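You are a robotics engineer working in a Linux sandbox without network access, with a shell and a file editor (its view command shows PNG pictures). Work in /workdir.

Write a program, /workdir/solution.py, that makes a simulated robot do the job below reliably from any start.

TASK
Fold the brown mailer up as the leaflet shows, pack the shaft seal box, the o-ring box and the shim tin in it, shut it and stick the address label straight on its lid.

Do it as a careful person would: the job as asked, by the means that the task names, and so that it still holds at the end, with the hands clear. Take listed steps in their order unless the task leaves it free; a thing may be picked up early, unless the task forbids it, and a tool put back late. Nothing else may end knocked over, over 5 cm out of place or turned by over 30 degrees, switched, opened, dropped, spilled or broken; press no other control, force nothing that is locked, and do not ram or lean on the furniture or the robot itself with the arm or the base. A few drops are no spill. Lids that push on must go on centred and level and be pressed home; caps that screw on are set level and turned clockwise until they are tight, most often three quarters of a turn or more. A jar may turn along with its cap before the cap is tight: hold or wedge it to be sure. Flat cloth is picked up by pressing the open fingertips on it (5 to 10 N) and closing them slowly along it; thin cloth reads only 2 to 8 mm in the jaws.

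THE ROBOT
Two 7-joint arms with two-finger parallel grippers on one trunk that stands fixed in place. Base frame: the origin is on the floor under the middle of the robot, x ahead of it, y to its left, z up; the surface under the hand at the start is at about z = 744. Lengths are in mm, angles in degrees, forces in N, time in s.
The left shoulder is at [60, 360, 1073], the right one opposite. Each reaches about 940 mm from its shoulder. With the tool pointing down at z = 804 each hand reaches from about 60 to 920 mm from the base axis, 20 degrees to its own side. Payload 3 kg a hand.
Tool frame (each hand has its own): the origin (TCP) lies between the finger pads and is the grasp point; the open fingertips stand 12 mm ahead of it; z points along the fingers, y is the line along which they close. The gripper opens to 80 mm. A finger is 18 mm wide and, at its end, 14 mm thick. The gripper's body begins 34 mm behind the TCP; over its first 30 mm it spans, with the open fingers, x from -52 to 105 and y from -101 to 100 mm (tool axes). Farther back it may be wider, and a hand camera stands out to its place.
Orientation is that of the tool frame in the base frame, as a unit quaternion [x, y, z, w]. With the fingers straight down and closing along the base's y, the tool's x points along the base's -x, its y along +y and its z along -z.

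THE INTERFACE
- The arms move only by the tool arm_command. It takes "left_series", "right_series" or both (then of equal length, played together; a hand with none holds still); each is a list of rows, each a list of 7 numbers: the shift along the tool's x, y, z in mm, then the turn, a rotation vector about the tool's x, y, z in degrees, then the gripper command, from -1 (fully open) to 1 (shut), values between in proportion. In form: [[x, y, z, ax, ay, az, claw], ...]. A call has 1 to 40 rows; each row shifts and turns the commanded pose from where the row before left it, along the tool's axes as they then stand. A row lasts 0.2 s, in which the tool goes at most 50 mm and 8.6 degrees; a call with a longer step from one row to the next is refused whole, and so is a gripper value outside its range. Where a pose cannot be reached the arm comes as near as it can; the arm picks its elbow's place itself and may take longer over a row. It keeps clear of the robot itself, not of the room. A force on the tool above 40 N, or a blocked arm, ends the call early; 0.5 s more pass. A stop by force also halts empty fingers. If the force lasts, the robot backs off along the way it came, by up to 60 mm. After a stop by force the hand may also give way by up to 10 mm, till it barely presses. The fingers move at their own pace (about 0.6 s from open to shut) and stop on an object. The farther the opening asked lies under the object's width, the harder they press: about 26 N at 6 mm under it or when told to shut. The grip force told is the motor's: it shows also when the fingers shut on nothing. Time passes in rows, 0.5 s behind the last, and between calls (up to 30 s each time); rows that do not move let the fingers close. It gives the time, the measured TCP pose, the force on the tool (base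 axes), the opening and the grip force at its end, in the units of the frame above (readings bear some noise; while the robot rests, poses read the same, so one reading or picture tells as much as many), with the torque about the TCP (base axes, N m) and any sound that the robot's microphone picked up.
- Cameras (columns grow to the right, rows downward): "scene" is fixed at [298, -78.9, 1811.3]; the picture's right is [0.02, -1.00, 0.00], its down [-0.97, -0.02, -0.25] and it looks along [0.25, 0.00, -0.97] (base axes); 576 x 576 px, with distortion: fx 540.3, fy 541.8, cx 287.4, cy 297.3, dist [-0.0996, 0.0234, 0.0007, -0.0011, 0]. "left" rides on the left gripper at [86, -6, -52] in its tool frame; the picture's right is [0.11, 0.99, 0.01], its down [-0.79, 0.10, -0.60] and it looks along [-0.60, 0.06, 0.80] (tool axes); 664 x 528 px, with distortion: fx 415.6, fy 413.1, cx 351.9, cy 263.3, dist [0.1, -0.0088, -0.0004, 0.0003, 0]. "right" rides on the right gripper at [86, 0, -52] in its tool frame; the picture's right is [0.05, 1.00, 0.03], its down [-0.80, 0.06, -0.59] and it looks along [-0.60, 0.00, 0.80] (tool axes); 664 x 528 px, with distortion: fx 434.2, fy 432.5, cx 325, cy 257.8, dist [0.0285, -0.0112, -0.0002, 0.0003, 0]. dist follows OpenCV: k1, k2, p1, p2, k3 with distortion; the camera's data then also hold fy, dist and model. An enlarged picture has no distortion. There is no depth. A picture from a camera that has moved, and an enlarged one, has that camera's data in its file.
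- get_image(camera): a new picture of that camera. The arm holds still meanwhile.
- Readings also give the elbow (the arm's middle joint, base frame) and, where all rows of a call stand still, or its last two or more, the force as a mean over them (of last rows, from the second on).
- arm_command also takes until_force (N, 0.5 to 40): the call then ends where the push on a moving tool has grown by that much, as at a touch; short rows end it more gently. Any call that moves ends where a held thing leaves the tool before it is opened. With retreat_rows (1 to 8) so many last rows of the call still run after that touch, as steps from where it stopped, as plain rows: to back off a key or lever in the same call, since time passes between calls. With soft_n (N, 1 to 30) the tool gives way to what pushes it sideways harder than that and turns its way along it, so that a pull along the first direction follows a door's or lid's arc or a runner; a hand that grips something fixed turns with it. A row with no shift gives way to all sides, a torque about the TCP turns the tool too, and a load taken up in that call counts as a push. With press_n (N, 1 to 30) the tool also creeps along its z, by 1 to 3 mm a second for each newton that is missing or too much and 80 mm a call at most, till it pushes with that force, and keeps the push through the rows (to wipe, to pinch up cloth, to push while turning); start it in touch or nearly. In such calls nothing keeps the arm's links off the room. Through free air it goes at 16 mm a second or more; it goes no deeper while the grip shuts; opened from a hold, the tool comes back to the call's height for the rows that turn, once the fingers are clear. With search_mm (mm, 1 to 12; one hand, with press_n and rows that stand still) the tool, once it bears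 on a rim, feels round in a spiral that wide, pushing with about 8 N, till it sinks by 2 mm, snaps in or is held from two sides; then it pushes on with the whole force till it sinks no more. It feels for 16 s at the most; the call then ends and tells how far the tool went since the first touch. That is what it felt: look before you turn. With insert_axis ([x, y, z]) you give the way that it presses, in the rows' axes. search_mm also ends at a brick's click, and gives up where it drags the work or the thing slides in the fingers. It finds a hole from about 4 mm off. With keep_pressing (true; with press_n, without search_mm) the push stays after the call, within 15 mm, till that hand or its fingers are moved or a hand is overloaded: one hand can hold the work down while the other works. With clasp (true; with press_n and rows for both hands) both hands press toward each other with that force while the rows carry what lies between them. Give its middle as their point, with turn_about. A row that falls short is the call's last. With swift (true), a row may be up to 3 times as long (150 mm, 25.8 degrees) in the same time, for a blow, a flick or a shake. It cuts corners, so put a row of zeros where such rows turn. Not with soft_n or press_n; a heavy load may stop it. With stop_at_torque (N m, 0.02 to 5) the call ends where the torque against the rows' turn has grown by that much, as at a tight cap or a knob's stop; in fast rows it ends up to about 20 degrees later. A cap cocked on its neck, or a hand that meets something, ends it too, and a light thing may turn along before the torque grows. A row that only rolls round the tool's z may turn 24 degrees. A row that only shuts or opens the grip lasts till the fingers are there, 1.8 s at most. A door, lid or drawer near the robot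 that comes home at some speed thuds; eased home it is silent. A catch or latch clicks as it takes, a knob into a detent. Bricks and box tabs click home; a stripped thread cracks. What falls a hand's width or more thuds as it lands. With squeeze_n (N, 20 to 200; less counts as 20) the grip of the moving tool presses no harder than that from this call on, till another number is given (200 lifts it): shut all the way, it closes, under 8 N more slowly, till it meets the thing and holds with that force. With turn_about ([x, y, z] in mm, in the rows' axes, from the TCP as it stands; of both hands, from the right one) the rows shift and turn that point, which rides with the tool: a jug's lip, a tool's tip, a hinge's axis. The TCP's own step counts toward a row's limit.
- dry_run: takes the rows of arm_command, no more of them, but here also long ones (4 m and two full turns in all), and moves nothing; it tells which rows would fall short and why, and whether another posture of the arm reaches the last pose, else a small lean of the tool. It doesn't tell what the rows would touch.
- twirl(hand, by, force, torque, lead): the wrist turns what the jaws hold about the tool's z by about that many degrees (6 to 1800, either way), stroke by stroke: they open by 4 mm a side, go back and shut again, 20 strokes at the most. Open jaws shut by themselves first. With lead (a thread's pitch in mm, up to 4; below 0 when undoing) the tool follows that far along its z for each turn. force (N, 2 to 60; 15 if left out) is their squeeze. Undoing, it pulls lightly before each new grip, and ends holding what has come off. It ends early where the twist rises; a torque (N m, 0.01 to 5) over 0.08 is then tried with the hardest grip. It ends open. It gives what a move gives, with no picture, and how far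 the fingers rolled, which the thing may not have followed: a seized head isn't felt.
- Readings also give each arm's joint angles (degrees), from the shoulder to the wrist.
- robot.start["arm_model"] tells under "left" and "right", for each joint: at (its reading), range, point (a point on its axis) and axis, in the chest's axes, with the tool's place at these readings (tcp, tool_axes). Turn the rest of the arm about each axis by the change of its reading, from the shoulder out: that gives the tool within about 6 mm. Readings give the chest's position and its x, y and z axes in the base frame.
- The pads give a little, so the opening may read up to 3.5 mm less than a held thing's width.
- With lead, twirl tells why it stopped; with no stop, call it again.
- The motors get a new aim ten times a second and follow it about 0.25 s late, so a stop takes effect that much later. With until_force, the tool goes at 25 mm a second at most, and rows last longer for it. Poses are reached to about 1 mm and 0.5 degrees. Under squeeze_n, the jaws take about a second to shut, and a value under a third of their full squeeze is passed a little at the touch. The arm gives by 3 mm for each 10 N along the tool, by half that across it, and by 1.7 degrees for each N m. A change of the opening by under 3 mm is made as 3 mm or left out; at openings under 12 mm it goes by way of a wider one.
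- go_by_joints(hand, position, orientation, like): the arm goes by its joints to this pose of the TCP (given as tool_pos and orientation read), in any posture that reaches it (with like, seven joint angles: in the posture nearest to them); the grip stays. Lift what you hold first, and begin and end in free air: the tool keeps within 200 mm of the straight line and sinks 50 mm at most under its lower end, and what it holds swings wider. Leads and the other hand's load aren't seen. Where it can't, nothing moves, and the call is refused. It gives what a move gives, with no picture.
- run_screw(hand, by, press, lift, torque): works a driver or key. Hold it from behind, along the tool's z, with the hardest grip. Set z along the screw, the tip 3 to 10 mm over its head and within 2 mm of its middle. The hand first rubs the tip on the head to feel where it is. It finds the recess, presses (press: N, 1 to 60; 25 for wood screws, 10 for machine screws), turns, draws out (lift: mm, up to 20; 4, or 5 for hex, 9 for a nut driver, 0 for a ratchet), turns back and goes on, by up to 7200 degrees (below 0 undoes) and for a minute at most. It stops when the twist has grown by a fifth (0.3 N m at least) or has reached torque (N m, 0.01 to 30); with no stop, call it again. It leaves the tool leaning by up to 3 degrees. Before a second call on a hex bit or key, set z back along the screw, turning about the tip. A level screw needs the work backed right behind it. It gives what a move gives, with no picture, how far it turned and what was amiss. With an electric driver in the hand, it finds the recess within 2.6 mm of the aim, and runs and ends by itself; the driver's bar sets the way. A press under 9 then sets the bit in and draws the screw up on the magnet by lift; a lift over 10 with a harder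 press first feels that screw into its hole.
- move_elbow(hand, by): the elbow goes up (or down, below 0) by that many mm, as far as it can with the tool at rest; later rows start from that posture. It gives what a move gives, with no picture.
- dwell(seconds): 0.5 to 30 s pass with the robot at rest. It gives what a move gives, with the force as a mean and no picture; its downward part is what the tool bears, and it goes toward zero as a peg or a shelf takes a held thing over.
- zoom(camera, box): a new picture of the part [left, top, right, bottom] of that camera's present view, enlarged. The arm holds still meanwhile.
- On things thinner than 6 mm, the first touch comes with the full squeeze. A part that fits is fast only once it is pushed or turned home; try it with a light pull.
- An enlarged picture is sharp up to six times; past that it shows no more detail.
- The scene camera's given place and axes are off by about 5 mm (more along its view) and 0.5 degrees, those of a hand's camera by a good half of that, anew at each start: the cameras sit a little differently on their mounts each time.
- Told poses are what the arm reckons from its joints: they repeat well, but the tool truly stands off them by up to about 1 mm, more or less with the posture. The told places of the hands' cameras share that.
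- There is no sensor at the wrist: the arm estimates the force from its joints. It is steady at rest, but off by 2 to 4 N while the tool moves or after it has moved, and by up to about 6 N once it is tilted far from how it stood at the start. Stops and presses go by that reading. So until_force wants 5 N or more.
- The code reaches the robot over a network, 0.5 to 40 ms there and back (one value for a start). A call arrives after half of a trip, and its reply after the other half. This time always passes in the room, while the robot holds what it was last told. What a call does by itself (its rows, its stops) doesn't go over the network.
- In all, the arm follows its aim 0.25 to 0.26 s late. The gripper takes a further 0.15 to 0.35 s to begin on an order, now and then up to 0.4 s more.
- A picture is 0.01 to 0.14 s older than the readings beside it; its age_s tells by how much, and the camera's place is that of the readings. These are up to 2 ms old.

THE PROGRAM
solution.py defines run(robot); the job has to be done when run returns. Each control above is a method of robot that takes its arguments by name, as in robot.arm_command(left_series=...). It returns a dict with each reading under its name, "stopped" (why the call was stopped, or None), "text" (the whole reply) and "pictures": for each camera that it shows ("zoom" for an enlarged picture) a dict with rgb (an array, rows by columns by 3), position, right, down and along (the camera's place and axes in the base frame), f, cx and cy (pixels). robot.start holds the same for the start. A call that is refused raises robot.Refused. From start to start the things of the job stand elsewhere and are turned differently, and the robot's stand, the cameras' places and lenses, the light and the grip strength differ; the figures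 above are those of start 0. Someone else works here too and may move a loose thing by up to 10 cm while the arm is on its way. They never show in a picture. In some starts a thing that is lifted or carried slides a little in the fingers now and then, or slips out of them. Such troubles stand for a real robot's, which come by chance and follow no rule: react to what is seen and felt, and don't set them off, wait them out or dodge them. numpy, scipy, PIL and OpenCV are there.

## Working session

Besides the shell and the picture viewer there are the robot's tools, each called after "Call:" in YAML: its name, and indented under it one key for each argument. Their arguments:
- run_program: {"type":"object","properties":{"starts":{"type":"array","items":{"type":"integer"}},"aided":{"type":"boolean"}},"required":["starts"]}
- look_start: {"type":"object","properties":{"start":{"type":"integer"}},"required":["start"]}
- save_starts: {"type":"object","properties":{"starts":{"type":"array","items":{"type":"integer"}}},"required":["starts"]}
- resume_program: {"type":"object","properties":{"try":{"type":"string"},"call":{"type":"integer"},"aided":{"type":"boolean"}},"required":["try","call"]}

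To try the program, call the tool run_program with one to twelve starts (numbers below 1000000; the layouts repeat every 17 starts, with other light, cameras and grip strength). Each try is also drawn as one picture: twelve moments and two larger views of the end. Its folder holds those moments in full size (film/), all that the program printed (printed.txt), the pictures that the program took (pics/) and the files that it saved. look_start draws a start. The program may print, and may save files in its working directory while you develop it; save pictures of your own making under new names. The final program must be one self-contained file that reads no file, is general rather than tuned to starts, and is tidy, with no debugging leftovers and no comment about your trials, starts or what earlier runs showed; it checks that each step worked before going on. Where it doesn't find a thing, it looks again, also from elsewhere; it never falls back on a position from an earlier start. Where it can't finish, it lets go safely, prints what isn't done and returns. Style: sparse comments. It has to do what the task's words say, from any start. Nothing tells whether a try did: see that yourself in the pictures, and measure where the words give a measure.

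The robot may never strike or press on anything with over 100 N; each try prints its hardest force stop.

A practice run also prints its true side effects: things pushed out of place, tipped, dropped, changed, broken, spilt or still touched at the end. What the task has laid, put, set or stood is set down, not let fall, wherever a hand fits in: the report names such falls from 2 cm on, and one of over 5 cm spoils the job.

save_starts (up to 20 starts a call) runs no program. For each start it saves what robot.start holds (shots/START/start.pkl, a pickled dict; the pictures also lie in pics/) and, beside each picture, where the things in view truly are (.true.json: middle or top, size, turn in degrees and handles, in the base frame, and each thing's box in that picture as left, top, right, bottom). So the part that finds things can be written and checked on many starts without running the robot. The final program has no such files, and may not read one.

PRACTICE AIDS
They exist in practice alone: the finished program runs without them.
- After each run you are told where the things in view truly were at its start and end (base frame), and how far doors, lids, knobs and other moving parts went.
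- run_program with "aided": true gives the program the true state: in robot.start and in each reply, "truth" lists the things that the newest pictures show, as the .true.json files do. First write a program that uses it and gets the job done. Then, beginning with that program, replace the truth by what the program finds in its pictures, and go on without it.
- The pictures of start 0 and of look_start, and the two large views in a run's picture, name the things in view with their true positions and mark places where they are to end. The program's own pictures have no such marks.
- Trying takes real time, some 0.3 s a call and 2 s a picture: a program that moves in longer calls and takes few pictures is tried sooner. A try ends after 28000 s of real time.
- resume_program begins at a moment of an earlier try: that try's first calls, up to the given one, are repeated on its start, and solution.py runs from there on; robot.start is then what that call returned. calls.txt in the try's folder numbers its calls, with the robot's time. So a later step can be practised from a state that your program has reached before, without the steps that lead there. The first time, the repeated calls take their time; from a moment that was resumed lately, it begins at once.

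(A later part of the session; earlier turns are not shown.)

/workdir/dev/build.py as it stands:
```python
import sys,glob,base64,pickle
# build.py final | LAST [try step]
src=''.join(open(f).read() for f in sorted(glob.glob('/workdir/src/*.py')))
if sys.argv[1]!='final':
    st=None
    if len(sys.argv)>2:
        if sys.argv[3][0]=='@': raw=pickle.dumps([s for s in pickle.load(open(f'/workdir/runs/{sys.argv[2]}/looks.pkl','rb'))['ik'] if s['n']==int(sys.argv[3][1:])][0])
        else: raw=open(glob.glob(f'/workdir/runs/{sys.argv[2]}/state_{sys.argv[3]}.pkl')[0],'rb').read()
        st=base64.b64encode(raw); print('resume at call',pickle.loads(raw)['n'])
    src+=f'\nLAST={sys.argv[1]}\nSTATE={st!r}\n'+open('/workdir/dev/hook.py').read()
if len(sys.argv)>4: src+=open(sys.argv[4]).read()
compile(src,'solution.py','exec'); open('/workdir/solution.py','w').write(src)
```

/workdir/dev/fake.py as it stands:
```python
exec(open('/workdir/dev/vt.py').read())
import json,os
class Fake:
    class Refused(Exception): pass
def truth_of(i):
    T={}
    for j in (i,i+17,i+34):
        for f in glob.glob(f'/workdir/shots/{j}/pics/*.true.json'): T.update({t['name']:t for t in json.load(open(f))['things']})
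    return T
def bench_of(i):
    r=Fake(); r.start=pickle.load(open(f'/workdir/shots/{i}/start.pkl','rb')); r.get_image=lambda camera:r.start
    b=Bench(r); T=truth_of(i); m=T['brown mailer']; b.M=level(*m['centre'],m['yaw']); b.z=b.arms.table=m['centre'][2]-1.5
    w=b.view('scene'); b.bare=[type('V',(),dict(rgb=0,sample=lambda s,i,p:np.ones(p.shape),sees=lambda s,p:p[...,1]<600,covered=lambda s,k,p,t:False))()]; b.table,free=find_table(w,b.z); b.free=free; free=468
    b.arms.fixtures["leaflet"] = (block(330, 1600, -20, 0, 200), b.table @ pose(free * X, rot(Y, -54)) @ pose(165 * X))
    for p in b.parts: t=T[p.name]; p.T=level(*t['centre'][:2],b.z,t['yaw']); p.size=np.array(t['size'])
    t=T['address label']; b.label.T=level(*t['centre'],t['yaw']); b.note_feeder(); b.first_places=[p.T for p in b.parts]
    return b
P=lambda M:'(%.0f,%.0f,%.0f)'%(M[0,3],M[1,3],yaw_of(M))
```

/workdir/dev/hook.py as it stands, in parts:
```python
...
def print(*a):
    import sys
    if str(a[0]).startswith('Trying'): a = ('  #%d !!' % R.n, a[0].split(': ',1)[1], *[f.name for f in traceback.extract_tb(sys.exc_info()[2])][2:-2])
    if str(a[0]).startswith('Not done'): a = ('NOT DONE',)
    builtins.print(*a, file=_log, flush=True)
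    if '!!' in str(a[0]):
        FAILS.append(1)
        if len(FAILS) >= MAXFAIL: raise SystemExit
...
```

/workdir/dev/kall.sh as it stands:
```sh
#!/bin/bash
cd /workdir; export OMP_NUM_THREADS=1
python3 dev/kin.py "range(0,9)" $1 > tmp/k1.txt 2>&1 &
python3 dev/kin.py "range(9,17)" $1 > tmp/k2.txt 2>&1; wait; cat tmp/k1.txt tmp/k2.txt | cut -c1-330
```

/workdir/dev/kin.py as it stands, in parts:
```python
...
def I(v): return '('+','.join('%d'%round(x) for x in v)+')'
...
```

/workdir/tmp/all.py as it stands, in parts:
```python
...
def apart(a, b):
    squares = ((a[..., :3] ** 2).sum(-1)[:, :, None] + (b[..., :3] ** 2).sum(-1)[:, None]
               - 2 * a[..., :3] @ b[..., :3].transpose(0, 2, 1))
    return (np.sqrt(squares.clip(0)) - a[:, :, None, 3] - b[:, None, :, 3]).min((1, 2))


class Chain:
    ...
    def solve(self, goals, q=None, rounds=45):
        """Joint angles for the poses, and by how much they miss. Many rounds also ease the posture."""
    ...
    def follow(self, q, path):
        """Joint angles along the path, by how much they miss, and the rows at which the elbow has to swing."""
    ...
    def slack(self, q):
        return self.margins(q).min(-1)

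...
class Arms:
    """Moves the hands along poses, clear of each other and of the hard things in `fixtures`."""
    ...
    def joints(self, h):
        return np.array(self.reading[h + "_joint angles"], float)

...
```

```bash
cd /workdir && export OMP_NUM_THREADS=1 && cat > tmp/pre.py <<'EOF'
_sw=Arms.sweep
def sw(s,paths):
    balls,room=_sw(s,paths)
    if room.min()<0 and apart(*balls.values()).min()<0:
        h=list(paths)[0]; q,m,p=s.chain[h].follow(s.joints(h),paths[h]); e,em=s.chain[h].solve(paths[h],rounds=30)
        for a,b,c,d,T in zip(q,m,e,em,paths[h]): print(I(a),'%.0f'%b,I(c),'%.0f'%d,I(T[:3,3]),I(10*T[:3,2]))
        print(p)
    return balls,room
Arms.sweep=sw
EOF
PRE="exec(open('tmp/pre.py').read())" V=1 python3 dev/kin.py "[2]" 5
```

```text
(34,80,58,6,-52,103,-50) 0 (14,68,59,45,-46,91,-39) 0 (657,115,955) (-2,0,-10)
(33,80,57,8,-53,100,-51) 0 (15,69,58,43,-48,89,-40) 0 (672,115,950) (-1,0,-10)
(33,81,56,8,-54,96,-51) 0 (16,70,57,43,-50,86,-40) 0 (686,115,942) (0,0,-10)
(34,83,55,6,-55,93,-52) 3 (15,70,56,45,-52,82,-39) 0 (697,115,933) (0,0,-10)
(38,86,54,6,-57,90,-54) 65 (13,69,55,50,-55,77,-37) 0 (705,115,922) (1,0,-10)
(45,93,53,6,-58,90,-59) 176 (12,68,53,54,-57,71,-35) 0 (712,115,909) (2,0,-10)
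(57,99,53,6,-58,92,-67) 374 (11,68,52,58,-61,66,-32) 0 (717,115,895) (2,0,-10)
(73,99,52,6,-58,98,-78) 580 (10,68,50,61,-64,62,-28) 0 (720,115,879) (3,0,-10)
(91,99,51,6,-59,105,-90) 815 (11,69,49,61,-66,60,-27) 0 (723,115,864) (3,0,-10)
(110,99,49,6,-61,114,-103) 1055 (11,71,48,59,-66,59,-28) 0 (725,115,848) (3,0,-10)
(131,99,46,6,-65,124,-117) 1275 (12,72,48,58,-67,58,-28) 0 (725,115,832) (3,0,-10)
(152,99,39,6,-72,132,-143) 1451 (12,73,47,58,-67,57,-27) 0 (723,115,817) (3,0,-10)
(164,99,29,6,-82,134,-183) 1398 (12,74,47,59,-68,56,-26) 0 (718,115,802) (3,0,-10)
(164,99,20,6,-92,130,-209) 1344 (12,75,46,60,-68,55,-25) 0 (711,115,787) (3,0,-10)
[]
2 t408 e23 J.1 c0(472,35,-92) c1(465,26,-82).2 c35(500,100,-90) c7(470,190,-90) c10(470,70,-90).3 c6(530,160,-75)aaa.4 c0(560,160,-90).5 c-2(559,157,-90) c-2(559,157,-90) c-2(559,157,-90)FAIL an arm has no room to move [('crease_tuck', 1686), ('play', 1488)]armsl(-90,-35,47)r(45,162,126)
```

```bash
cd /workdir && export OMP_NUM_THREADS=1 && dev/ed <<'EOF'
@@@
        self.least = self.low * [1, 0, 1, 1, 1, 0, 1]  # shoulder and wrist flip over at zero
===
        self.least = np.maximum(self.low, [-180, 0, -180, 42, -180, 0, -360])  # shoulder, elbow and wrist flip over
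@@@
(18 - chain.slack(q)).clip(0) + (45 - q[:, 3]).clip(0) + miss
===
(18 - chain.slack(q)).clip(0) + miss
EOF
time dev/kall.sh
```

```text
0 t679 e30 JJ.1.2a.3aa.4.5.6.7.8a.9a.10a.11.12.13
1 t710 e48 J.1aaa
    sl l(-166,-81,120) z(0,0) q(-138,39,103,171,-67,42,-6) M(403,261,-95).2 c56(440,70,-90) c35(440,70,-75).3
    sl lT(-153,-10,179) z(4,1) q(-100,66,95,167,-86,46,-7) M(439,74,-73).4.5.6.7.8a.9a.10a.11.12
    sl rT(322,-136,221) z(0,0) q(-120,80,118,172,-61,84,26) M(532,-50,-105).13
2 t690 e39 J.1.2 c35(500,100,-90).3aaa.4.5.6.7.8a.9a.10a.11.12.13
3 t767 e53 JJ.1 c80(357,-7,-86)aa
    sl r(164,-83,120) z(0,0) q(-66,45,102,168,-68,48,-6) M(360,19,-106) r0 feeder17l(-165,84,11)r(165,-84,11) .2 c246(380,-20,-90) c29(440,310,-90) c141(440,250,-90)a
    sl rT(77,-85,210) z(-3,3) q(-80,33,131,165,-73,31,36) M(360,18,-105).3
    sl lT(-77,-85,210) z(3,3) q(-79,49,117,165,-83,48,41) M(440,70,-60).4.5.6.7.8a.9a.10a.11.12.13
4 t739 e53 JJ.1
    sl lT(-156,-81,162) z(0,0) q(-70,59,103,166,-69,63,15) M(368,-11,-80).2 c141(410,-50,-90) c82(410,310,-90) c223(410,280,-90)aaa LEFT1 
    sl l(-49,-153,147) z(2,-5) q(-115,68,95,167,-49,84,-46) M(403,278,-90).3a
    sl lT(-77,-82,210) z(3,2) q(-86,38,120,165,-80,35,40) M(440,70,-60).4.5.6.7.8a.9a.10a.11.12.13
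5 t705 e40 JJ.1aaa.2 c34(470,10,-90) c34(470,10,-90).3.4.5.6.7a LEFT15 .8a.9a.10a.11.12.13
6 t695 e44 JJ.1a.2 c39(470,40,-90)a.3a.4a.5.6.7.8a.9a.10a.11.12.13
7 t702 e47 JJ.1aa.2 c72(470,160,-90).3.4.5.6.7.8a.9a.10a.11.12.13
8 t706 e49 J.1 c150(413,98,-73)aa.2 c46(470,130,-90) c44(440,220,-90) c134(440,220,-90).3 c53(500,220,-75) r-0 feeder13l(-63,-61,63)r(214,-11,63) .4a.5.6.7.8a.9a.10a.11.12.13
9 t691 e33 J.1 c47(405,2,-95)aaa.2 c46(470,160,-90).3a.4.5.6.7.8a.9a.10a.11.12.13
10 t691 e36 JJ.1.2aa.3a.4.5.6.7.8a.9a.10a.11.12.13
11 t669 e35 JJ.1.2 c33(560,10,-90)aa.3 c26(620,100,-90).4.5.6.7.8a.9a.10a.11.12.13
12 t711 e47 JJ.1a.2 c26(470,100,-90)aaa LEFT14 .3.4.5.6.7.8a.9a.10a.11.12.13
13 t690 e31 JJ.1aa r1 label13l(-160,81,12)r(165,-84,12) .2a.3.4.5.6.7.8a.9a.10a.11.12.13
14 t684 e35 JJ.1a.2a.3a.4.5.6.7.8a.9a.10a.11.12.13
15 t681 e41 J.1.2 c147(470,130,-90).3 c44(500,220,-75)aa
    sl lT(-130,-55,150) z(3,2) q(-94,61,89,165,-91,39,-12) M(450,76,-86).4a LEFT10 .5.6.7.8a.9a.10a.11.12.13
16 t688 e31 JJ.1a.2 c399(500,250,-105).3.4.5.6.7aa LEFT7 .8a.9a.10a.11.12.13
real	5m28.270s
user	9m34.643s
sys	0m13.034s
```

```bash
cd /workdir && python3 dev/build.py 13 && python3 -c "import solution"
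```

```text
(no output)
```

Call:
run_program:
  starts: [0,2,3,4,5,6,7,9]
  aided: true

```text
start 0: the program ran to its end; ended at 940 s after 636 calls; force stops 2, the hardest at 69 N; side effects: none; picture: runs/082_start0/film.png
truly, at the start (base frame, mm): brown mailer middle [491.0, -153.0, 746.0], turned -80.0 degrees; shaft seal box middle [556.0, 132.0, 754.0], turned -136.0 degrees; brown mailer inside top [495.0, -152.0, 747.0], turned -80.0 degrees; o-ring box middle [678.0, 228.0, 753.0], turned -42.0 degrees; shim tin middle [584.0, 208.0, 752.0], turned -35.0 degrees; address label middle [621.0, -365.0, 819.0], turned -129.0 degrees; brown mailer right outer wall middle [513.0, -276.0, 746.0], turned to -0.0 degrees (shut 90.0, open 0.0); brown mailer right wall top middle [519.0, -310.0, 746.0], turned to 0.0 degrees (shut 90.0, open 0.0); brown mailer right inner wall middle [525.0, -344.0, 746.0], turned to 0.0 degrees (shut 90.0, open 0.0); brown mailer right front ear middle [424.0, -283.0, 746.0], turned to -0.0 degrees (shut 90.0, open 0.0); brown mailer right back ear middle [599.0, -251.0, 746.0], turned to 0.0 degrees (shut 90.0, open 0.0); brown mailer front wall middle [402.0, -169.0, 746.0], turned to 0.0 degrees (shut 90.0, open 0.0); brown mailer back wall middle [580.0, -136.0, 746.0], turned to -0.0 degrees (shut 90.0, open 0.0); label feeder middle [653.0, -391.0, 782.0], turned -129.0 degrees; brown mailer right lid wing middle [687.0, -224.0, 746.0], turned to 0.0 degrees (shut 90.0, open 0.0); brown mailer lid middle [667.0, -121.0, 746.0], turned to -0.0 degrees (shut 90.0, open 0.0)
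truly, at the end (base frame, mm): brown mailer middle [527.0, 39.0, 746.0], turned -106.0 degrees; address label middle [522.0, 20.0, 808.0], turned -105.0 degrees; brown mailer left wall top middle [551.0, 125.0, 809.0], turned to 85.2 degrees (shut 90.0, open 0.0); brown mailer right wall top middle [502.0, -48.0, 809.0], turned to 80.9 degrees (shut 90.0, open 0.0); brown mailer left outer wall middle [552.0, 129.0, 777.0], turned to 89.6 degrees (shut 90.0, open 0.0); label feeder middle [653.0, -391.0, 782.0], turned -129.0 degrees; brown mailer left lid wing middle [550.0, 118.0, 783.0], turned to 89.1 degrees (shut 90.0, open 0.0); brown mailer left inner wall middle [550.0, 122.0, 778.0], turned to 94.1 degrees (shut 90.0, open 0.0); brown mailer right outer wall middle [501.0, -51.0, 777.0], turned to 89.6 degrees (shut 90.0, open 0.0); brown mailer right lid wing middle [505.0, -41.0, 783.0], turned to 89.4 degrees (shut 90.0, open 0.0); brown mailer right inner wall middle [503.0, -45.0, 779.0], turned to 98.4 degrees (shut 90.0, open 0.0); brown mailer lid middle [527.0, 38.0, 806.0], turned to 91.5 degrees (shut 90.0, open 0.0); brown mailer front wall middle [470.0, 55.0, 777.0], turned to 89.4 degrees (shut 90.0, open 0.0); brown mailer tuck flap middle [473.0, 54.0, 776.0], turned to 88.1 degrees (shut 90.0, open 0.0); brown mailer back wall middle [583.0, 23.0, 777.0], turned to 90.8 degrees (shut 90.0, open 0.0); blue work t-shirt middle [658.0, 597.0, 786.0], its own corners (two of the hem, then the upper outer ends) [[525.0, 609.0, 746.0], [666.0, 613.0, 745.0], [552.0, 506.0, 748.0], [584.0, 662.0, 745.0]], the middle of its top edge [786.0, 554.0, 753.0], 13% lying open
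truly, parts that move: brown mailer right outer wall turns from 90 (shut) to 0 (open) degrees: -0 at the start, -0.9 to 90.4 on the way, 89.6 at the end; brown mailer right wall top turns from 90 (shut) to 0 (open) degrees: 0 at the start, 0 to 98.2 on the way, 80.9 at the end; brown mailer right inner wall turns from 90 (shut) to 0 (open) degrees: 0 at the start, 0 to 109.2 on the way, 98.4 at the end; brown mailer right front ear turns from 90 (shut) to 0 (open) degrees: -0 at the start, -0 to 155 on the way, 89.5 at the end; brown mailer right back ear turns from 90 (shut) to 0 (open) degrees: 0 at the start, -38.7 to 147.4 on the way, 89.5 at the end; brown mailer front wall turns from 90 (shut) to 0 (open) degrees: 0 at the start, 0 to 127.6 on the way, 89.4 at the end; brown mailer back wall turns from 90 (shut) to 0 (open) degrees: -0 at the start, -0.1 to 150.9 on the way, 90.8 at the end; brown mailer right lid wing turns from 90 (shut) to 0 (open) degrees: 0 at the start, 0 to 152.2 on the way, 89.4 at the end

start 2: the program ran to its end; ended at 947 s after 640 calls; force stops 1, the hardest at 40 N; side effects: none; picture: runs/082_start2/film.png
truly, at the start (base frame, mm): brown mailer middle [507.0, 47.0, 738.0], turned -101.0 degrees; shaft seal box middle [405.0, 345.0, 746.0], turned -42.0 degrees; brown mailer inside top [511.0, 46.0, 739.0], turned -101.0 degrees; o-ring box middle [531.0, 398.0, 745.0], turned -133.0 degrees; shim tin middle [661.0, 313.0, 745.0], turned 175.0 degrees; address label middle [680.0, -230.0, 811.0], turned -50.0 degrees; label feeder middle [711.0, -204.0, 774.0], turned -50.0 degrees; brown mailer right lid wing middle [663.0, -91.0, 738.0], turned to 0.0 degrees (shut 90.0, open 0.0); brown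 mailer right back ear middle [572.0, -85.0, 738.0], turned to 0.0 degrees (shut 90.0, open 0.0); brown mailer lid middle [683.0, 12.0, 738.0], turned to -0.0 degrees (shut 90.0, open 0.0); brown mailer back wall middle [596.0, 29.0, 738.0], turned to -0.0 degrees (shut 90.0, open 0.0); brown mailer tuck flap middle [766.0, -4.0, 738.0], turned to -0.0 degrees (shut 90.0, open 0.0); brown mailer right outer wall middle [483.0, -76.0, 738.0], turned to -0.0 degrees (shut 90.0, open 0.0); brown mailer right wall top middle [476.0, -110.0, 738.0], turned to 0.0 degrees (shut 90.0, open 0.0); brown mailer right inner wall middle [469.0, -144.0, 738.0], turned to 0.0 degrees (shut 90.0, open 0.0); brown mailer left inner wall middle [544.0, 237.0, 738.0], turned to 0.0 degrees (shut 90.0, open 0.0)
truly, at the end (base frame, mm): brown mailer middle [498.0, 160.0, 738.0], turned -121.0 degrees; address label middle [491.0, 144.0, 800.0], turned -121.0 degrees; brown mailer left wall top middle [545.0, 238.0, 801.0], turned to 82.5 degrees (shut 90.0, open 0.0); brown mailer left front ear middle [516.0, 255.0, 768.0], turned to 89.5 degrees (shut 90.0, open 0.0); brown mailer right wall top middle [452.0, 83.0, 801.0], turned to 84.6 degrees (shut 90.0, open 0.0); brown mailer left outer wall middle [546.0, 241.0, 770.0], turned to 89.6 degrees (shut 90.0, open 0.0); brown mailer left lid wing middle [541.0, 231.0, 775.0], turned to 89.1 degrees (shut 90.0, open 0.0); brown mailer left inner wall middle [543.0, 235.0, 771.0], turned to 96.8 degrees (shut 90.0, open 0.0); brown mailer right outer wall middle [450.0, 80.0, 770.0], turned to 89.6 degrees (shut 90.0, open 0.0); brown mailer right lid wing middle [457.0, 89.0, 775.0], turned to 89.1 degrees (shut 90.0, open 0.0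); brown mailer right inner wall middle [454.0, 86.0, 771.0], turned to 94.7 degrees (shut 90.0, open 0.0); brown mailer lid middle [499.0, 160.0, 799.0], turned to 91.3 degrees (shut 90.0, open 0.0); label feeder middle [711.0, -204.0, 774.0], turned -50.0 degrees; brown mailer front wall middle [447.0, 191.0, 769.0], turned to 89.4 degrees (shut 90.0, open 0.0); brown mailer tuck flap middle [450.0, 189.0, 768.0], turned to 88.2 degrees (shut 90.0, open 0.0); brown mailer back wall middle [549.0, 130.0, 770.0], turned to 91.0 degrees (shut 90.0, open 0.0)
truly, parts that move: brown mailer right lid wing turns from 90 (shut) to 0 (open) degrees: 0 at the start, 0 to 149.2 on the way, 89.1 at the end; brown mailer right back ear turns from 90 (shut) to 0 (open) degrees: 0 at the start, -35.4 to 150.7 on the way, 89.5 at the end; brown mailer lid turns from 90 (shut) to 0 (open) degrees: -0 at the start, -115.6 to 91.3 on the way, 91.3 at the end; brown mailer back wall turns from 90 (shut) to 0 (open) degrees: -0 at the start, -0.1 to 150 on the way, 91 at the end; brown mailer tuck flap turns from 90 (shut) to 0 (open) degrees: -0 at the start, -5.4 to 132.5 on the way, 88.2 at the end; brown mailer right outer wall turns from 90 (shut) to 0 (open) degrees: -0 at the start, -0 to 90.4 on the way, 89.6 at the end; brown mailer right wall top turns from 90 (shut) to 0 (open) degrees: 0 at the start, -0.2 to 97 on the way, 84.6 at the end; brown mailer right inner wall turns from 90 (shut) to 0 (open) degrees: 0 at the start, 0 to 109.2 on the way, 94.7 at the end

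start 3: the program ran to its end; ended at 306 s after 207 calls; force stops 0; side effects: none; picture: runs/082_start3/film.png
truly, at the start (base frame, mm): brown mailer middle [557.0, -10.0, 749.0], turned 43.0 degrees; shaft seal box middle [350.0, 300.0, 757.0], turned 125.0 degrees; brown mailer inside top [555.0, -7.0, 751.0], turned 43.0 degrees; o-ring box middle [479.0, 342.0, 757.0], turned 1.0 degrees; shim tin middle [562.0, 287.0, 757.0], turned 91.0 degrees; brown mailer left outer wall middle [466.0, -95.0, 749.0], turned to -0.0 degrees (shut 90.0, open 0.0); brown mailer left wall top middle [440.0, -119.0, 749.0], turned to 0.0 degrees (shut 90.0, open 0.0); brown mailer left back ear middle [412.0, -23.0, 749.0], turned to 0.0 degrees (shut 90.0, open 0.0); brown mailer left inner wall middle [415.0, -142.0, 749.0], turned to 0.0 degrees (shut 90.0, open 0.0); brown mailer left front ear middle [533.0, -154.0, 749.0], turned to -0.0 degrees (shut 90.0, open 0.0); brown mailer back wall middle [496.0, 57.0, 749.0], turned to -0.0 degrees (shut 90.0, open 0.0); brown mailer front wall middle [619.0, -76.0, 749.0], turned to 0.0 degrees (shut 90.0, open 0.0); brown mailer left lid wing middle [358.0, 51.0, 749.0], turned to 0.0 degrees (shut 90.0, open 0.0); brown mailer lid middle [436.0, 122.0, 749.0], turned to -0.0 degrees (shut 90.0, open 0.0); brown mailer tuck flap middle [378.0, 184.0, 749.0], turned to -0.0 degrees (shut 90.0, open 0.0); brown mailer right lid wing middle [513.0, 194.0, 749.0], turned to 0.0 degrees (shut 90.0, open 0.0)
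truly, at the end (base frame, mm): brown mailer middle [425.0, -33.0, 749.0], turned -29.0 degrees; shaft seal box middle [401.0, 561.0, 757.0], turned 125.0 degrees; brown mailer inside top [427.0, -30.0, 751.0], turned -29.0 degrees; o-ring box middle [479.0, 342.0, 757.0], turned 1.0 degrees; shim tin middle [560.0, 502.0, 757.0], turned 91.0 degrees; address label middle [513.0, -346.0, 823.0], turned -117.0 degrees; label feeder middle [549.0, -364.0, 785.0], turned -117.0 degrees; brown mailer left lid wing middle [420.0, 176.0, 749.0], turned to 0.0 degrees (shut 90.0, open 0.0); brown mailer right front ear middle [483.0, -168.0, 749.0], turned to 0.1 degrees (shut 90.0, open 0.0); brown mailer tuck flap middle [554.0, 198.0, 749.0], turned to 0.0 degrees (shut 90.0, open 0.0); brown mailer lid middle [512.0, 124.0, 749.0], turned to -0.0 degrees (shut 90.0, open 0.0); brown mailer front wall middle [381.0, -112.0, 749.0], turned to 0.0 degrees (shut 90.0, open 0.0); brown mailer right wall top middle [564.0, -111.0, 749.0], turned to 0.0 degrees (shut 90.0, open 0.0); brown mailer right outer wall middle [534.0, -94.0, 749.0], turned to 0.0 degrees (shut 90.0, open 0.0); brown mailer right inner wall middle [594.0, -128.0, 749.0], turned to -0.0 degrees (shut 90.0, open 0.0); brown mailer left back ear middle [367.0, 101.0, 749.0], turned to 0.0 degrees (shut 90.0, open 0.0)
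truly, parts that move: brown mailer left outer wall turns from 90 (shut) to 0 (open) degrees: -0 at the start, -0 to 0.1 on the way, 0.1 at the end; brown mailer left wall top turns from 90 (shut) to 0 (open) degrees: 0 at the start, 0 to 0 on the way, -0 at the end; brown mailer left back ear turns from 90 (shut) to 0 (open) degrees: 0 at the start, 0 to 0 on the way, 0 at the end; brown mailer left inner wall turns from 90 (shut) to 0 (open) degrees: 0 at the start, 0 to 0 on the way, -0 at the end; brown mailer left front ear turns from 90 (shut) to 0 (open) degrees: -0 at the start, -0 to -0 on the way, 0 at the end; brown mailer back wall turns from 90 (shut) to 0 (open) degrees: -0 at the start, -0 to -0 on the way, -0 at the end; brown mailer front wall turns from 90 (shut) to 0 (open) degrees: 0 at the start, 0 to 0 on the way, 0 at the end; brown mailer left lid wing turns from 90 (shut) to 0 (open) degrees: 0 at the start, 0 to 0 on the way, 0 at the end

start 4: the program ran to its end; ended at 581 s after 366 calls; force stops 1, the hardest at 40 N; side effects: none; picture: runs/082_start4/film.png
truly, at the start (base frame, mm): brown mailer middle [380.0, -17.0, 735.0], turned -104.0 degrees; shaft seal box middle [433.0, 348.0, 743.0], turned 133.0 degrees; brown mailer inside top [384.0, -18.0, 737.0], turned -104.0 degrees; o-ring box middle [620.0, 299.0, 742.0], turned 139.0 degrees; shim tin middle [624.0, 193.0, 743.0], turned 170.0 degrees; address label middle [527.0, -319.0, 809.0], turned -120.0 degrees; brown mailer right lid wing middle [529.0, -162.0, 735.0], turned to 0.0 degrees (shut 90.0, open 0.0); brown mailer lid middle [554.0, -60.0, 735.0], turned to -0.0 degrees (shut 90.0, open 0.0); brown mailer back wall middle [468.0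, -39.0, 735.0], turned to -0.0 degrees (shut 90.0, open 0.0); brown mailer right back ear middle [438.0, -151.0, 735.0], turned to 0.0 degrees (shut 90.0, open 0.0); brown mailer tuck flap middle [637.0, -81.0, 735.0], turned to -0.0 degrees (shut 90.0, open 0.0); brown mailer left lid wing middle [580.0, 42.0, 735.0], turned to 0.0 degrees (shut 90.0, open 0.0); label feeder middle [562.0, -339.0, 771.0], turned -120.0 degrees; brown mailer right outer wall middle [350.0, -138.0, 735.0], turned to -0.0 degrees (shut 90.0, open 0.0); brown mailer left back ear middle [494.0, 74.0, 735.0], turned to 0.0 degrees (shut 90.0, open 0.0); brown mailer left inner wall middle [427.0, 172.0, 735.0], turned to 0.0 degrees (shut 90.0, open 0.0)
truly, at the end (base frame, mm): brown mailer middle [438.0, 69.0, 735.0], turned -60.0 degrees; shaft seal box middle [381.0, 479.0, 743.0], turned 133.0 degrees; brown mailer inside top [442.0, 71.0, 737.0], turned -60.0 degrees; o-ring box middle [501.0, 520.0, 742.0], turned 139.0 degrees; shim tin middle [620.0, 541.0, 743.0], turned 170.0 degrees; brown mailer tuck flap middle [481.0, 93.0, 940.0], turned to 10.1 degrees (shut 90.0, open 0.0); brown mailer left lid wing middle [437.0, 189.0, 856.0], turned to -0.5 degrees (shut 90.0, open 0.0); brown mailer lid middle [489.0, 98.0, 856.0], turned to 4.4 degrees (shut 90.0, open 0.0); brown mailer left front ear middle [329.0, 140.0, 765.0], turned to 0.3 degrees (shut 90.0, open 0.0); brown mailer left back ear middle [442.0, 202.0, 765.0], turned to -22.0 degrees (shut 90.0, open 0.0); brown mailer front wall middle [387.0, 39.0, 766.0], turned to 89.8 degrees (shut 90.0, open 0.0); brown mailer left outer wall middle [376.0, 177.0, 735.0], turned to 0.4 degrees (shut 90.0, open 0.0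); brown mailer left wall top middle [358.0, 207.0, 736.0], turned to 1.1 degrees (shut 90.0, open 0.0); brown mailer left inner wall middle [341.0, 237.0, 737.0], turned to 0.9 degrees (shut 90.0, open 0.0); brown mailer back wall middle [490.0, 99.0, 767.0], turned to 88.2 degrees (shut 90.0, open 0.0); brown mailer right lid wing middle [541.0, 6.0, 856.0], turned to 0.6 degrees (shut 90.0, open 0.0)
truly, parts that move: brown mailer right lid wing turns from 90 (shut) to 0 (open) degrees: 0 at the start, 0 to 0.6 on the way, 0.6 at the end; brown mailer lid turns from 90 (shut) to 0 (open) degrees: -0 at the start, -0 to 17.2 on the way, 4.4 at the end; brown mailer back wall turns from 90 (shut) to 0 (open) degrees: -0 at the start, -0 to 153 on the way, 88.2 at the end; brown mailer right back ear turns from 90 (shut) to 0 (open) degrees: 0 at the start, -46.9 to 149.2 on the way, 89.5 at the end; brown mailer tuck flap turns from 90 (shut) to 0 (open) degrees: -0 at the start, -0.9 to 24.1 on the way, 10.1 at the end; brown mailer left lid wing turns from 90 (shut) to 0 (open) degrees: 0 at the start, -0.5 to 1.4 on the way, -0.5 at the end; brown mailer right outer wall turns from 90 (shut) to 0 (open) degrees: -0 at the start, -0 to 90.4 on the way, 89.6 at the end; brown mailer left back ear turns from 90 (shut) to 0 (open) degrees: 0 at the start, -46.9 to 1.8 on the way, -22 at the end

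start 5: the program ran to its end; ended at 1113 s after 748 calls; force stops 1, the hardest at 40 N; side effects: none; picture: runs/082_start5/film.png
truly, at the start (base frame, mm): brown mailer middle [452.0, -5.0, 744.0], turned -112.0 degrees; shaft seal box middle [406.0, 226.0, 751.0], turned -11.0 degrees; brown mailer inside top [456.0, -6.0, 745.0], turned -112.0 degrees; o-ring box middle [679.0, 152.0, 751.0], turned -105.0 degrees; shim tin middle [357.0, 166.0, 751.0], turned 19.0 degrees; address label middle [581.0, -270.0, 817.0], turned -96.0 degrees; brown mailer right back ear middle [491.0, -146.0, 744.0], turned to 0.0 degrees (shut 90.0, open 0.0); brown mailer right lid wing middle [579.0, -170.0, 744.0], turned to 0.0 degrees (shut 90.0, open 0.0); label feeder middle [621.0, -275.0, 780.0], turned -96.0 degrees; brown mailer right outer wall middle [405.0, -120.0, 744.0], turned to -0.0 degrees (shut 90.0, open 0.0); brown mailer right wall top middle [392.0, -153.0, 744.0], turned to 0.0 degrees (shut 90.0, open 0.0); brown mailer right inner wall middle [379.0, -184.0, 744.0], turned to 0.0 degrees (shut 90.0, open 0.0); brown mailer back wall middle [536.0, -39.0, 744.0], turned to -0.0 degrees (shut 90.0, open 0.0); brown mailer lid middle [618.0, -73.0, 744.0], turned to -0.0 degrees (shut 90.0, open 0.0); brown mailer left inner wall middle [526.0, 175.0, 744.0], turned to 0.0 degrees (shut 90.0, open 0.0); brown mailer right front ear middle [326.0, -78.0, 744.0], turned to -0.0 degrees (shut 90.0, open 0.0)
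truly, at the end (base frame, mm): brown mailer middle [492.0, 101.0, 744.0], turned -105.0 degrees; address label middle [489.0, 83.0, 806.0], turned -105.0 degrees; brown mailer left wall top middle [516.0, 188.0, 807.0], turned to 81.7 degrees (shut 90.0, open 0.0); brown mailer right wall top middle [468.0, 14.0, 807.0], turned to 82.6 degrees (shut 90.0, open 0.0); label feeder middle [621.0, -275.0, 780.0], turned -96.0 degrees; brown mailer left outer wall middle [517.0, 191.0, 776.0], turned to 89.6 degrees (shut 90.0, open 0.0); brown mailer left lid wing middle [515.0, 180.0, 781.0], turned to 89.1 degrees (shut 90.0, open 0.0); brown mailer left inner wall middle [515.0, 184.0, 777.0], turned to 97.6 degrees (shut 90.0, open 0.0); brown mailer right outer wall middle [467.0, 11.0, 776.0], turned to 89.6 degrees (shut 90.0, open 0.0); brown mailer right lid wing middle [471.0, 21.0, 781.0], turned to 89.1 degrees (shut 90.0, open 0.0); brown mailer right inner wall middle [469.0, 17.0, 777.0], turned to 96.7 degrees (shut 90.0, open 0.0); brown mailer lid middle [493.0, 101.0, 805.0], turned to 91.3 degrees (shut 90.0, open 0.0); brown mailer front wall middle [435.0, 116.0, 775.0], turned to 89.4 degrees (shut 90.0, open 0.0); brown mailer tuck flap middle [438.0, 116.0, 775.0], turned to 88.3 degrees (shut 90.0, open 0.0); brown mailer back wall middle [549.0, 85.0, 775.0], turned to 90.8 degrees (shut 90.0, open 0.0); blue work t-shirt middle [532.0, 718.0, 784.0], its own corners (two of the hem, then the upper outer ends) [[399.0, 713.0, 744.0], [539.0, 734.0, 744.0], [439.0, 614.0, 746.0], [450.0, 773.0, 743.0]], the middle of its top edge [664.0, 690.0, 751.0], 13% lying open
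truly, parts that move: brown mailer right back ear turns from 90 (shut) to 0 (open) degrees: 0 at the start, -35.8 to 148.8 on the way, 89.5 at the end; brown mailer right lid wing turns from 90 (shut) to 0 (open) degrees: 0 at the start, 0 to 150.1 on the way, 89.1 at the end; brown mailer right outer wall turns from 90 (shut) to 0 (open) degrees: -0 at the start, -0.3 to 90.4 on the way, 89.6 at the end; brown mailer right wall top turns from 90 (shut) to 0 (open) degrees: 0 at the start, -1.5 to 94.6 on the way, 82.6 at the end; brown mailer right inner wall turns from 90 (shut) to 0 (open) degrees: 0 at the start, -1.3 to 99.2 on the way, 96.7 at the end; brown mailer back wall turns from 90 (shut) to 0 (open) degrees: -0 at the start, -0 to 150.1 on the way, 90.8 at the end; brown mailer lid turns from 90 (shut) to 0 (open) degrees: -0 at the start, -115 to 91.5 on the way, 91.3 at the end; brown mailer left inner wall turns from 90 (shut) to 0 (open) degrees: 0 at the start, 0 to 109.4 on the way, 97.6 at the end

start 6: the program ran to its end; ended at 1132 s after 782 calls; force stops 0; side effects: none; picture: runs/082_start6/film.png
truly, at the start (base frame, mm): brown mailer middle [525.0, -54.0, 751.0], turned -77.0 degrees; shaft seal box middle [713.0, 213.0, 759.0], turned -62.0 degrees; brown mailer inside top [529.0, -53.0, 753.0], turned -77.0 degrees; o-ring box middle [592.0, 296.0, 758.0], turned 131.0 degrees; shim tin middle [374.0, 262.0, 758.0], turned -72.0 degrees; address label middle [678.0, -276.0, 825.0], turned -94.0 degrees; brown mailer left inner wall middle [481.0, 135.0, 751.0], turned to 0.0 degrees (shut 90.0, open 0.0); label feeder middle [718.0, -278.0, 787.0], turned -94.0 degrees; brown mailer left back ear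 middle [586.0, 80.0, 751.0], turned to 0.0 degrees (shut 90.0, open 0.0); brown mailer left wall top middle [489.0, 102.0, 751.0], turned to 0.0 degrees (shut 90.0, open 0.0); brown mailer left lid wing middle [677.0, 90.0, 751.0], turned to 0.0 degrees (shut 90.0, open 0.0); brown mailer right back ear middle [639.0, -146.0, 751.0], turned to 0.0 degrees (shut 90.0, open 0.0); brown mailer right wall top middle [562.0, -209.0, 751.0], turned to 0.0 degrees (shut 90.0, open 0.0); brown mailer right outer wall middle [554.0, -175.0, 751.0], turned to -0.0 degrees (shut 90.0, open 0.0); brown mailer right inner wall middle [570.0, -243.0, 751.0], turned to 0.0 degrees (shut 90.0, open 0.0); brown mailer left outer wall middle [497.0, 68.0, 751.0], turned to -0.0 degrees (shut 90.0, open 0.0)
truly, at the end (base frame, mm): brown mailer middle [502.0, 97.0, 751.0], turned -106.0 degrees; address label middle [498.0, 78.0, 814.0], turned -106.0 degrees; brown mailer lid middle [503.0, 97.0, 812.0], turned to 91.5 degrees (shut 90.0, open 0.0); brown mailer right wall top middle [478.0, 11.0, 815.0], turned to 78.8 degrees (shut 90.0, open 0.0); brown mailer left wall top middle [527.0, 184.0, 815.0], turned to 81.5 degrees (shut 90.0, open 0.0); brown mailer right lid wing middle [481.0, 18.0, 788.0], turned to 89.1 degrees (shut 90.0, open 0.0); brown mailer back wall middle [559.0, 81.0, 783.0], turned to 90.8 degrees (shut 90.0, open 0.0); brown mailer tuck flap middle [448.0, 113.0, 781.0], turned to 88.1 degrees (shut 90.0, open 0.0); brown mailer front wall middle [445.0, 114.0, 782.0], turned to 89.4 degrees (shut 90.0, open 0.0); brown mailer right inner wall middle [479.0, 14.0, 784.0], turned to 100.4 degrees (shut 90.0, open 0.0); brown mailer right outer wall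 middle [477.0, 7.0, 783.0], turned to 89.7 degrees (shut 90.0, open 0.0); brown mailer left lid wing middle [526.0, 176.0, 788.0], turned to 89.1 degrees (shut 90.0, open 0.0); brown mailer left inner wall middle [526.0, 180.0, 784.0], turned to 97.7 degrees (shut 90.0, open 0.0); brown mailer left outer wall middle [528.0, 187.0, 783.0], turned to 89.6 degrees (shut 90.0, open 0.0); brown mailer left front ear middle [495.0, 193.0, 782.0], turned to 89.5 degrees (shut 90.0, open 0.0)
truly, parts that move: brown mailer left inner wall turns from 90 (shut) to 0 (open) degrees: 0 at the start, -0.1 to 109.9 on the way, 97.7 at the end; brown mailer left back ear turns from 90 (shut) to 0 (open) degrees: 0 at the start, -27.9 to 154.7 on the way, 89.5 at the end; brown mailer left wall top turns from 90 (shut) to 0 (open) degrees: 0 at the start, -0.1 to 98.3 on the way, 81.5 at the end; brown mailer left lid wing turns from 90 (shut) to 0 (open) degrees: 0 at the start, -0.4 to 150.4 on the way, 89.1 at the end; brown mailer right back ear turns from 90 (shut) to 0 (open) degrees: 0 at the start, -27.9 to 149.4 on the way, 89.5 at the end; brown mailer right wall top turns from 90 (shut) to 0 (open) degrees: 0 at the start, -0.2 to 90.1 on the way, 78.8 at the end; brown mailer right outer wall turns from 90 (shut) to 0 (open) degrees: -0 at the start, -0 to 90.4 on the way, 89.7 at the end; brown mailer right inner wall turns from 90 (shut) to 0 (open) degrees: 0 at the start, 0 to 109.9 on the way, 100.4 at the end

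start 7: the program ran to its end; ended at 926 s after 632 calls; force stops 0; side effects: none; picture: runs/082_start7/film.png
truly, at the start (base frame, mm): brown mailer middle [514.0, 74.0, 741.0], turned -38.0 degrees; shaft seal box middle [426.0, 507.0, 748.0], turned 66.0 degrees; brown mailer inside top [516.0, 77.0, 743.0], turned -38.0 degrees; o-ring box middle [595.0, 405.0, 749.0], turned 22.0 degrees; shim tin middle [422.0, 332.0, 749.0], turned -151.0 degrees; address label middle [715.0, -159.0, 815.0], turned -78.0 degrees; brown mailer left lid wing middle [542.0, 281.0, 741.0], turned to 0.0 degrees (shut 90.0, open 0.0); brown mailer left back ear middle [478.0, 216.0, 741.0], turned to 0.0 degrees (shut 90.0, open 0.0); brown mailer front wall middle [458.0, 3.0, 741.0], turned to 0.0 degrees (shut 90.0, open 0.0); brown mailer tuck flap middle [677.0, 282.0, 741.0], turned to -0.0 degrees (shut 90.0, open 0.0); brown mailer left front ear middle [367.0, 76.0, 741.0], turned to -0.0 degrees (shut 90.0, open 0.0); brown mailer lid middle [625.0, 215.0, 741.0], turned to -0.0 degrees (shut 90.0, open 0.0); brown mailer right front ear middle [550.0, -68.0, 741.0], turned to -0.0 degrees (shut 90.0, open 0.0); brown mailer left inner wall middle [361.0, 194.0, 741.0], turned to 0.0 degrees (shut 90.0, open 0.0); brown mailer left wall top middle [388.0, 173.0, 741.0], turned to 0.0 degrees (shut 90.0, open 0.0); brown mailer left outer wall middle [416.0, 151.0, 741.0], turned to -0.0 degrees (shut 90.0, open 0.0)
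truly, at the end (base frame, mm): brown mailer middle [501.0, 98.0, 741.0], turned -105.0 degrees; address label middle [495.0, 79.0, 804.0], turned -105.0 degrees; brown mailer left wall top middle [525.0, 185.0, 805.0], turned to 81.2 degrees (shut 90.0, open 0.0); brown mailer right wall top middle [477.0, 10.0, 805.0], turned to 80.9 degrees (shut 90.0, open 0.0); brown mailer left outer wall middle [526.0, 188.0, 773.0], turned to 89.6 degrees (shut 90.0, open 0.0); brown mailer left lid wing middle [524.0, 176.0, 779.0], turned to 89.8 degrees (shut 90.0, open 0.0); brown mailer left inner wall middle [524.0, 181.0, 774.0], turned to 98.1 degrees (shut 90.0, open 0.0); brown mailer right outer wall middle [477.0, 7.0, 773.0], turned to 89.6 degrees (shut 90.0, open 0.0); brown mailer right lid wing middle [481.0, 19.0, 779.0], turned to 91.9 degrees (shut 90.0, open 0.0); brown mailer right inner wall middle [478.0, 14.0, 774.0], turned to 98.3 degrees (shut 90.0, open 0.0); brown mailer lid middle [502.0, 97.0, 802.0], turned to 91.5 degrees (shut 90.0, open 0.0); brown mailer front wall middle [444.0, 113.0, 773.0], turned to 89.4 degrees (shut 90.0, open 0.0); brown mailer tuck flap middle [447.0, 112.0, 772.0], turned to 88.1 degrees (shut 90.0, open 0.0); label feeder middle [754.0, -151.0, 777.0], turned -78.0 degrees; brown mailer back wall middle [558.0, 82.0, 773.0], turned to 90.8 degrees (shut 90.0, open 0.0)
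truly, parts that move: brown mailer left lid wing turns from 90 (shut) to 0 (open) degrees: 0 at the start, 0 to 154.2 on the way, 89.8 at the end; brown mailer left back ear turns from 90 (shut) to 0 (open) degrees: 0 at the start, -33.2 to 152.7 on the way, 89.5 at the end; brown mailer front wall turns from 90 (shut) to 0 (open) degrees: 0 at the start, 0 to 128.4 on the way, 89.4 at the end; brown mailer tuck flap turns from 90 (shut) to 0 (open) degrees: -0 at the start, -0.5 to 133.1 on the way, 88.1 at the end; brown mailer left front ear turns from 90 (shut) to 0 (open) degrees: -0 at the start, -0 to 154.3 on the way, 89.5 at the end; brown mailer lid turns from 90 (shut) to 0 (open) degrees: -0 at the start, -115.7 to 91.5 on the way, 91.5 at the end; brown mailer right front ear turns from 90 (shut) to 0 (open) degrees: -0 at the start, -0 to 150.4 on the way, 89.5 at the end; brown mailer left inner wall turns from 90 (shut) to 0 (open) degrees: 0 at the start, 0 to 109.7 on the way, 98.1 at the end

start 9: the program ran to its end; ended at 344 s after 216 calls; force stops 0; side effects: none; picture: runs/082_start9/film.png
truly, at the start (base frame, mm): brown mailer middle [428.0, 21.0, 747.0], turned -133.0 degrees; shaft seal box middle [662.0, 98.0, 755.0], turned -39.0 degrees; brown mailer inside top [431.0, 19.0, 749.0], turned -133.0 degrees; o-ring box middle [685.0, 197.0, 754.0], turned 125.0 degrees; shim tin middle [495.0, 338.0, 754.0], turned -146.0 degrees; address label middle [561.0, -312.0, 821.0], turned -131.0 degrees; brown mailer tuck flap middle [623.0, -158.0, 747.0], turned to -0.0 degrees (shut 90.0, open 0.0); label feeder middle [592.0, -338.0, 783.0], turned -131.0 degrees; brown mailer lid middle [560.0, -100.0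, 747.0], turned to -0.0 degrees (shut 90.0, open 0.0); brown mailer right lid wing middle [489.0, -178.0, 747.0], turned to 0.0 degrees (shut 90.0, open 0.0); brown mailer left lid wing middle [632.0, -23.0, 747.0], turned to 0.0 degrees (shut 90.0, open 0.0); mailer leaflet middle [870.0, -139.0, 878.0], turned -103.0 degrees; brown mailer back wall middle [495.0, -40.0, 747.0], turned to -0.0 degrees (shut 90.0, open 0.0); brown mailer right back ear middle [415.0, -124.0, 747.0], turned to 0.0 degrees (shut 90.0, open 0.0); brown mailer left back ear middle [572.0, 46.0, 747.0], turned to 0.0 degrees (shut 90.0, open 0.0); brown mailer left inner wall middle [559.0, 164.0, 747.0], turned to 0.0 degrees (shut 90.0, open 0.0)
truly, at the end (base frame, mm): brown mailer middle [466.0, 68.0, 747.0], turned -89.0 degrees; shaft seal box middle [659.0, 480.0, 755.0], turned -39.0 degrees; brown mailer inside top [470.0, 68.0, 749.0], turned -89.0 degrees; o-ring box middle [780.0, 460.0, 754.0], turned 125.0 degrees; shim tin middle [520.0, 541.0, 754.0], turned -146.0 degrees; address label middle [561.0, -312.0, 821.0], turned -131.0 degrees; brown mailer left lid wing middle [517.0, 174.0, 868.0], turned to 1.2 degrees (shut 90.0, open 0.0); brown mailer left front ear middle [397.0, 184.0, 776.0], turned to 0.1 degrees (shut 90.0, open 0.0); brown mailer tuck flap middle [512.0, 69.0, 952.0], turned to 0.9 degrees (shut 90.0, open 0.0); brown mailer lid middle [520.0, 69.0, 867.0], turned to 4.6 degrees (shut 90.0, open 0.0); brown mailer front wall middle [398.0, 67.0, 777.0], turned to 73.6 degrees (shut 90.0, open 0.0); brown mailer left outer wall middle [464.0, 193.0, 747.0], turned to 0.1 degrees (shut 90.0, open 0.0); brown mailer left wall top middle [463.0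, 228.0, 747.0], turned to 0.2 degrees (shut 90.0, open 0.0); brown mailer left back ear middle [531.0, 184.0, 777.0], turned to -18.5 degrees (shut 90.0, open 0.0); brown mailer left inner wall middle [463.0, 262.0, 747.0], turned to 0.2 degrees (shut 90.0, open 0.0); brown mailer back wall middle [525.0, 69.0, 779.0], turned to 90.3 degrees (shut 90.0, open 0.0)
truly, parts that move: brown mailer tuck flap turns from 90 (shut) to 0 (open) degrees: -0 at the start, -4.4 to 2.2 on the way, 0.9 at the end; brown mailer lid turns from 90 (shut) to 0 (open) degrees: -0 at the start, -0 to 17 on the way, 4.6 at the end; brown mailer right lid wing turns from 90 (shut) to 0 (open) degrees: 0 at the start, 0 to 0.7 on the way, 0.7 at the end; brown mailer left lid wing turns from 90 (shut) to 0 (open) degrees: 0 at the start, 0 to 1.3 on the way, 1.2 at the end; brown mailer back wall turns from 90 (shut) to 0 (open) degrees: -0 at the start, -0 to 151.4 on the way, 90.3 at the end; brown mailer right back ear turns from 90 (shut) to 0 (open) degrees: 0 at the start, -40.5 to 0.7 on the way, -18.6 at the end; brown mailer left back ear turns from 90 (shut) to 0 (open) degrees: 0 at the start, -40.5 to 0 on the way, -18.5 at the end; brown mailer left inner wall turns from 90 (shut) to 0 (open) degrees: 0 at the start, 0 to 0.2 on the way, 0.2 at the end
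```

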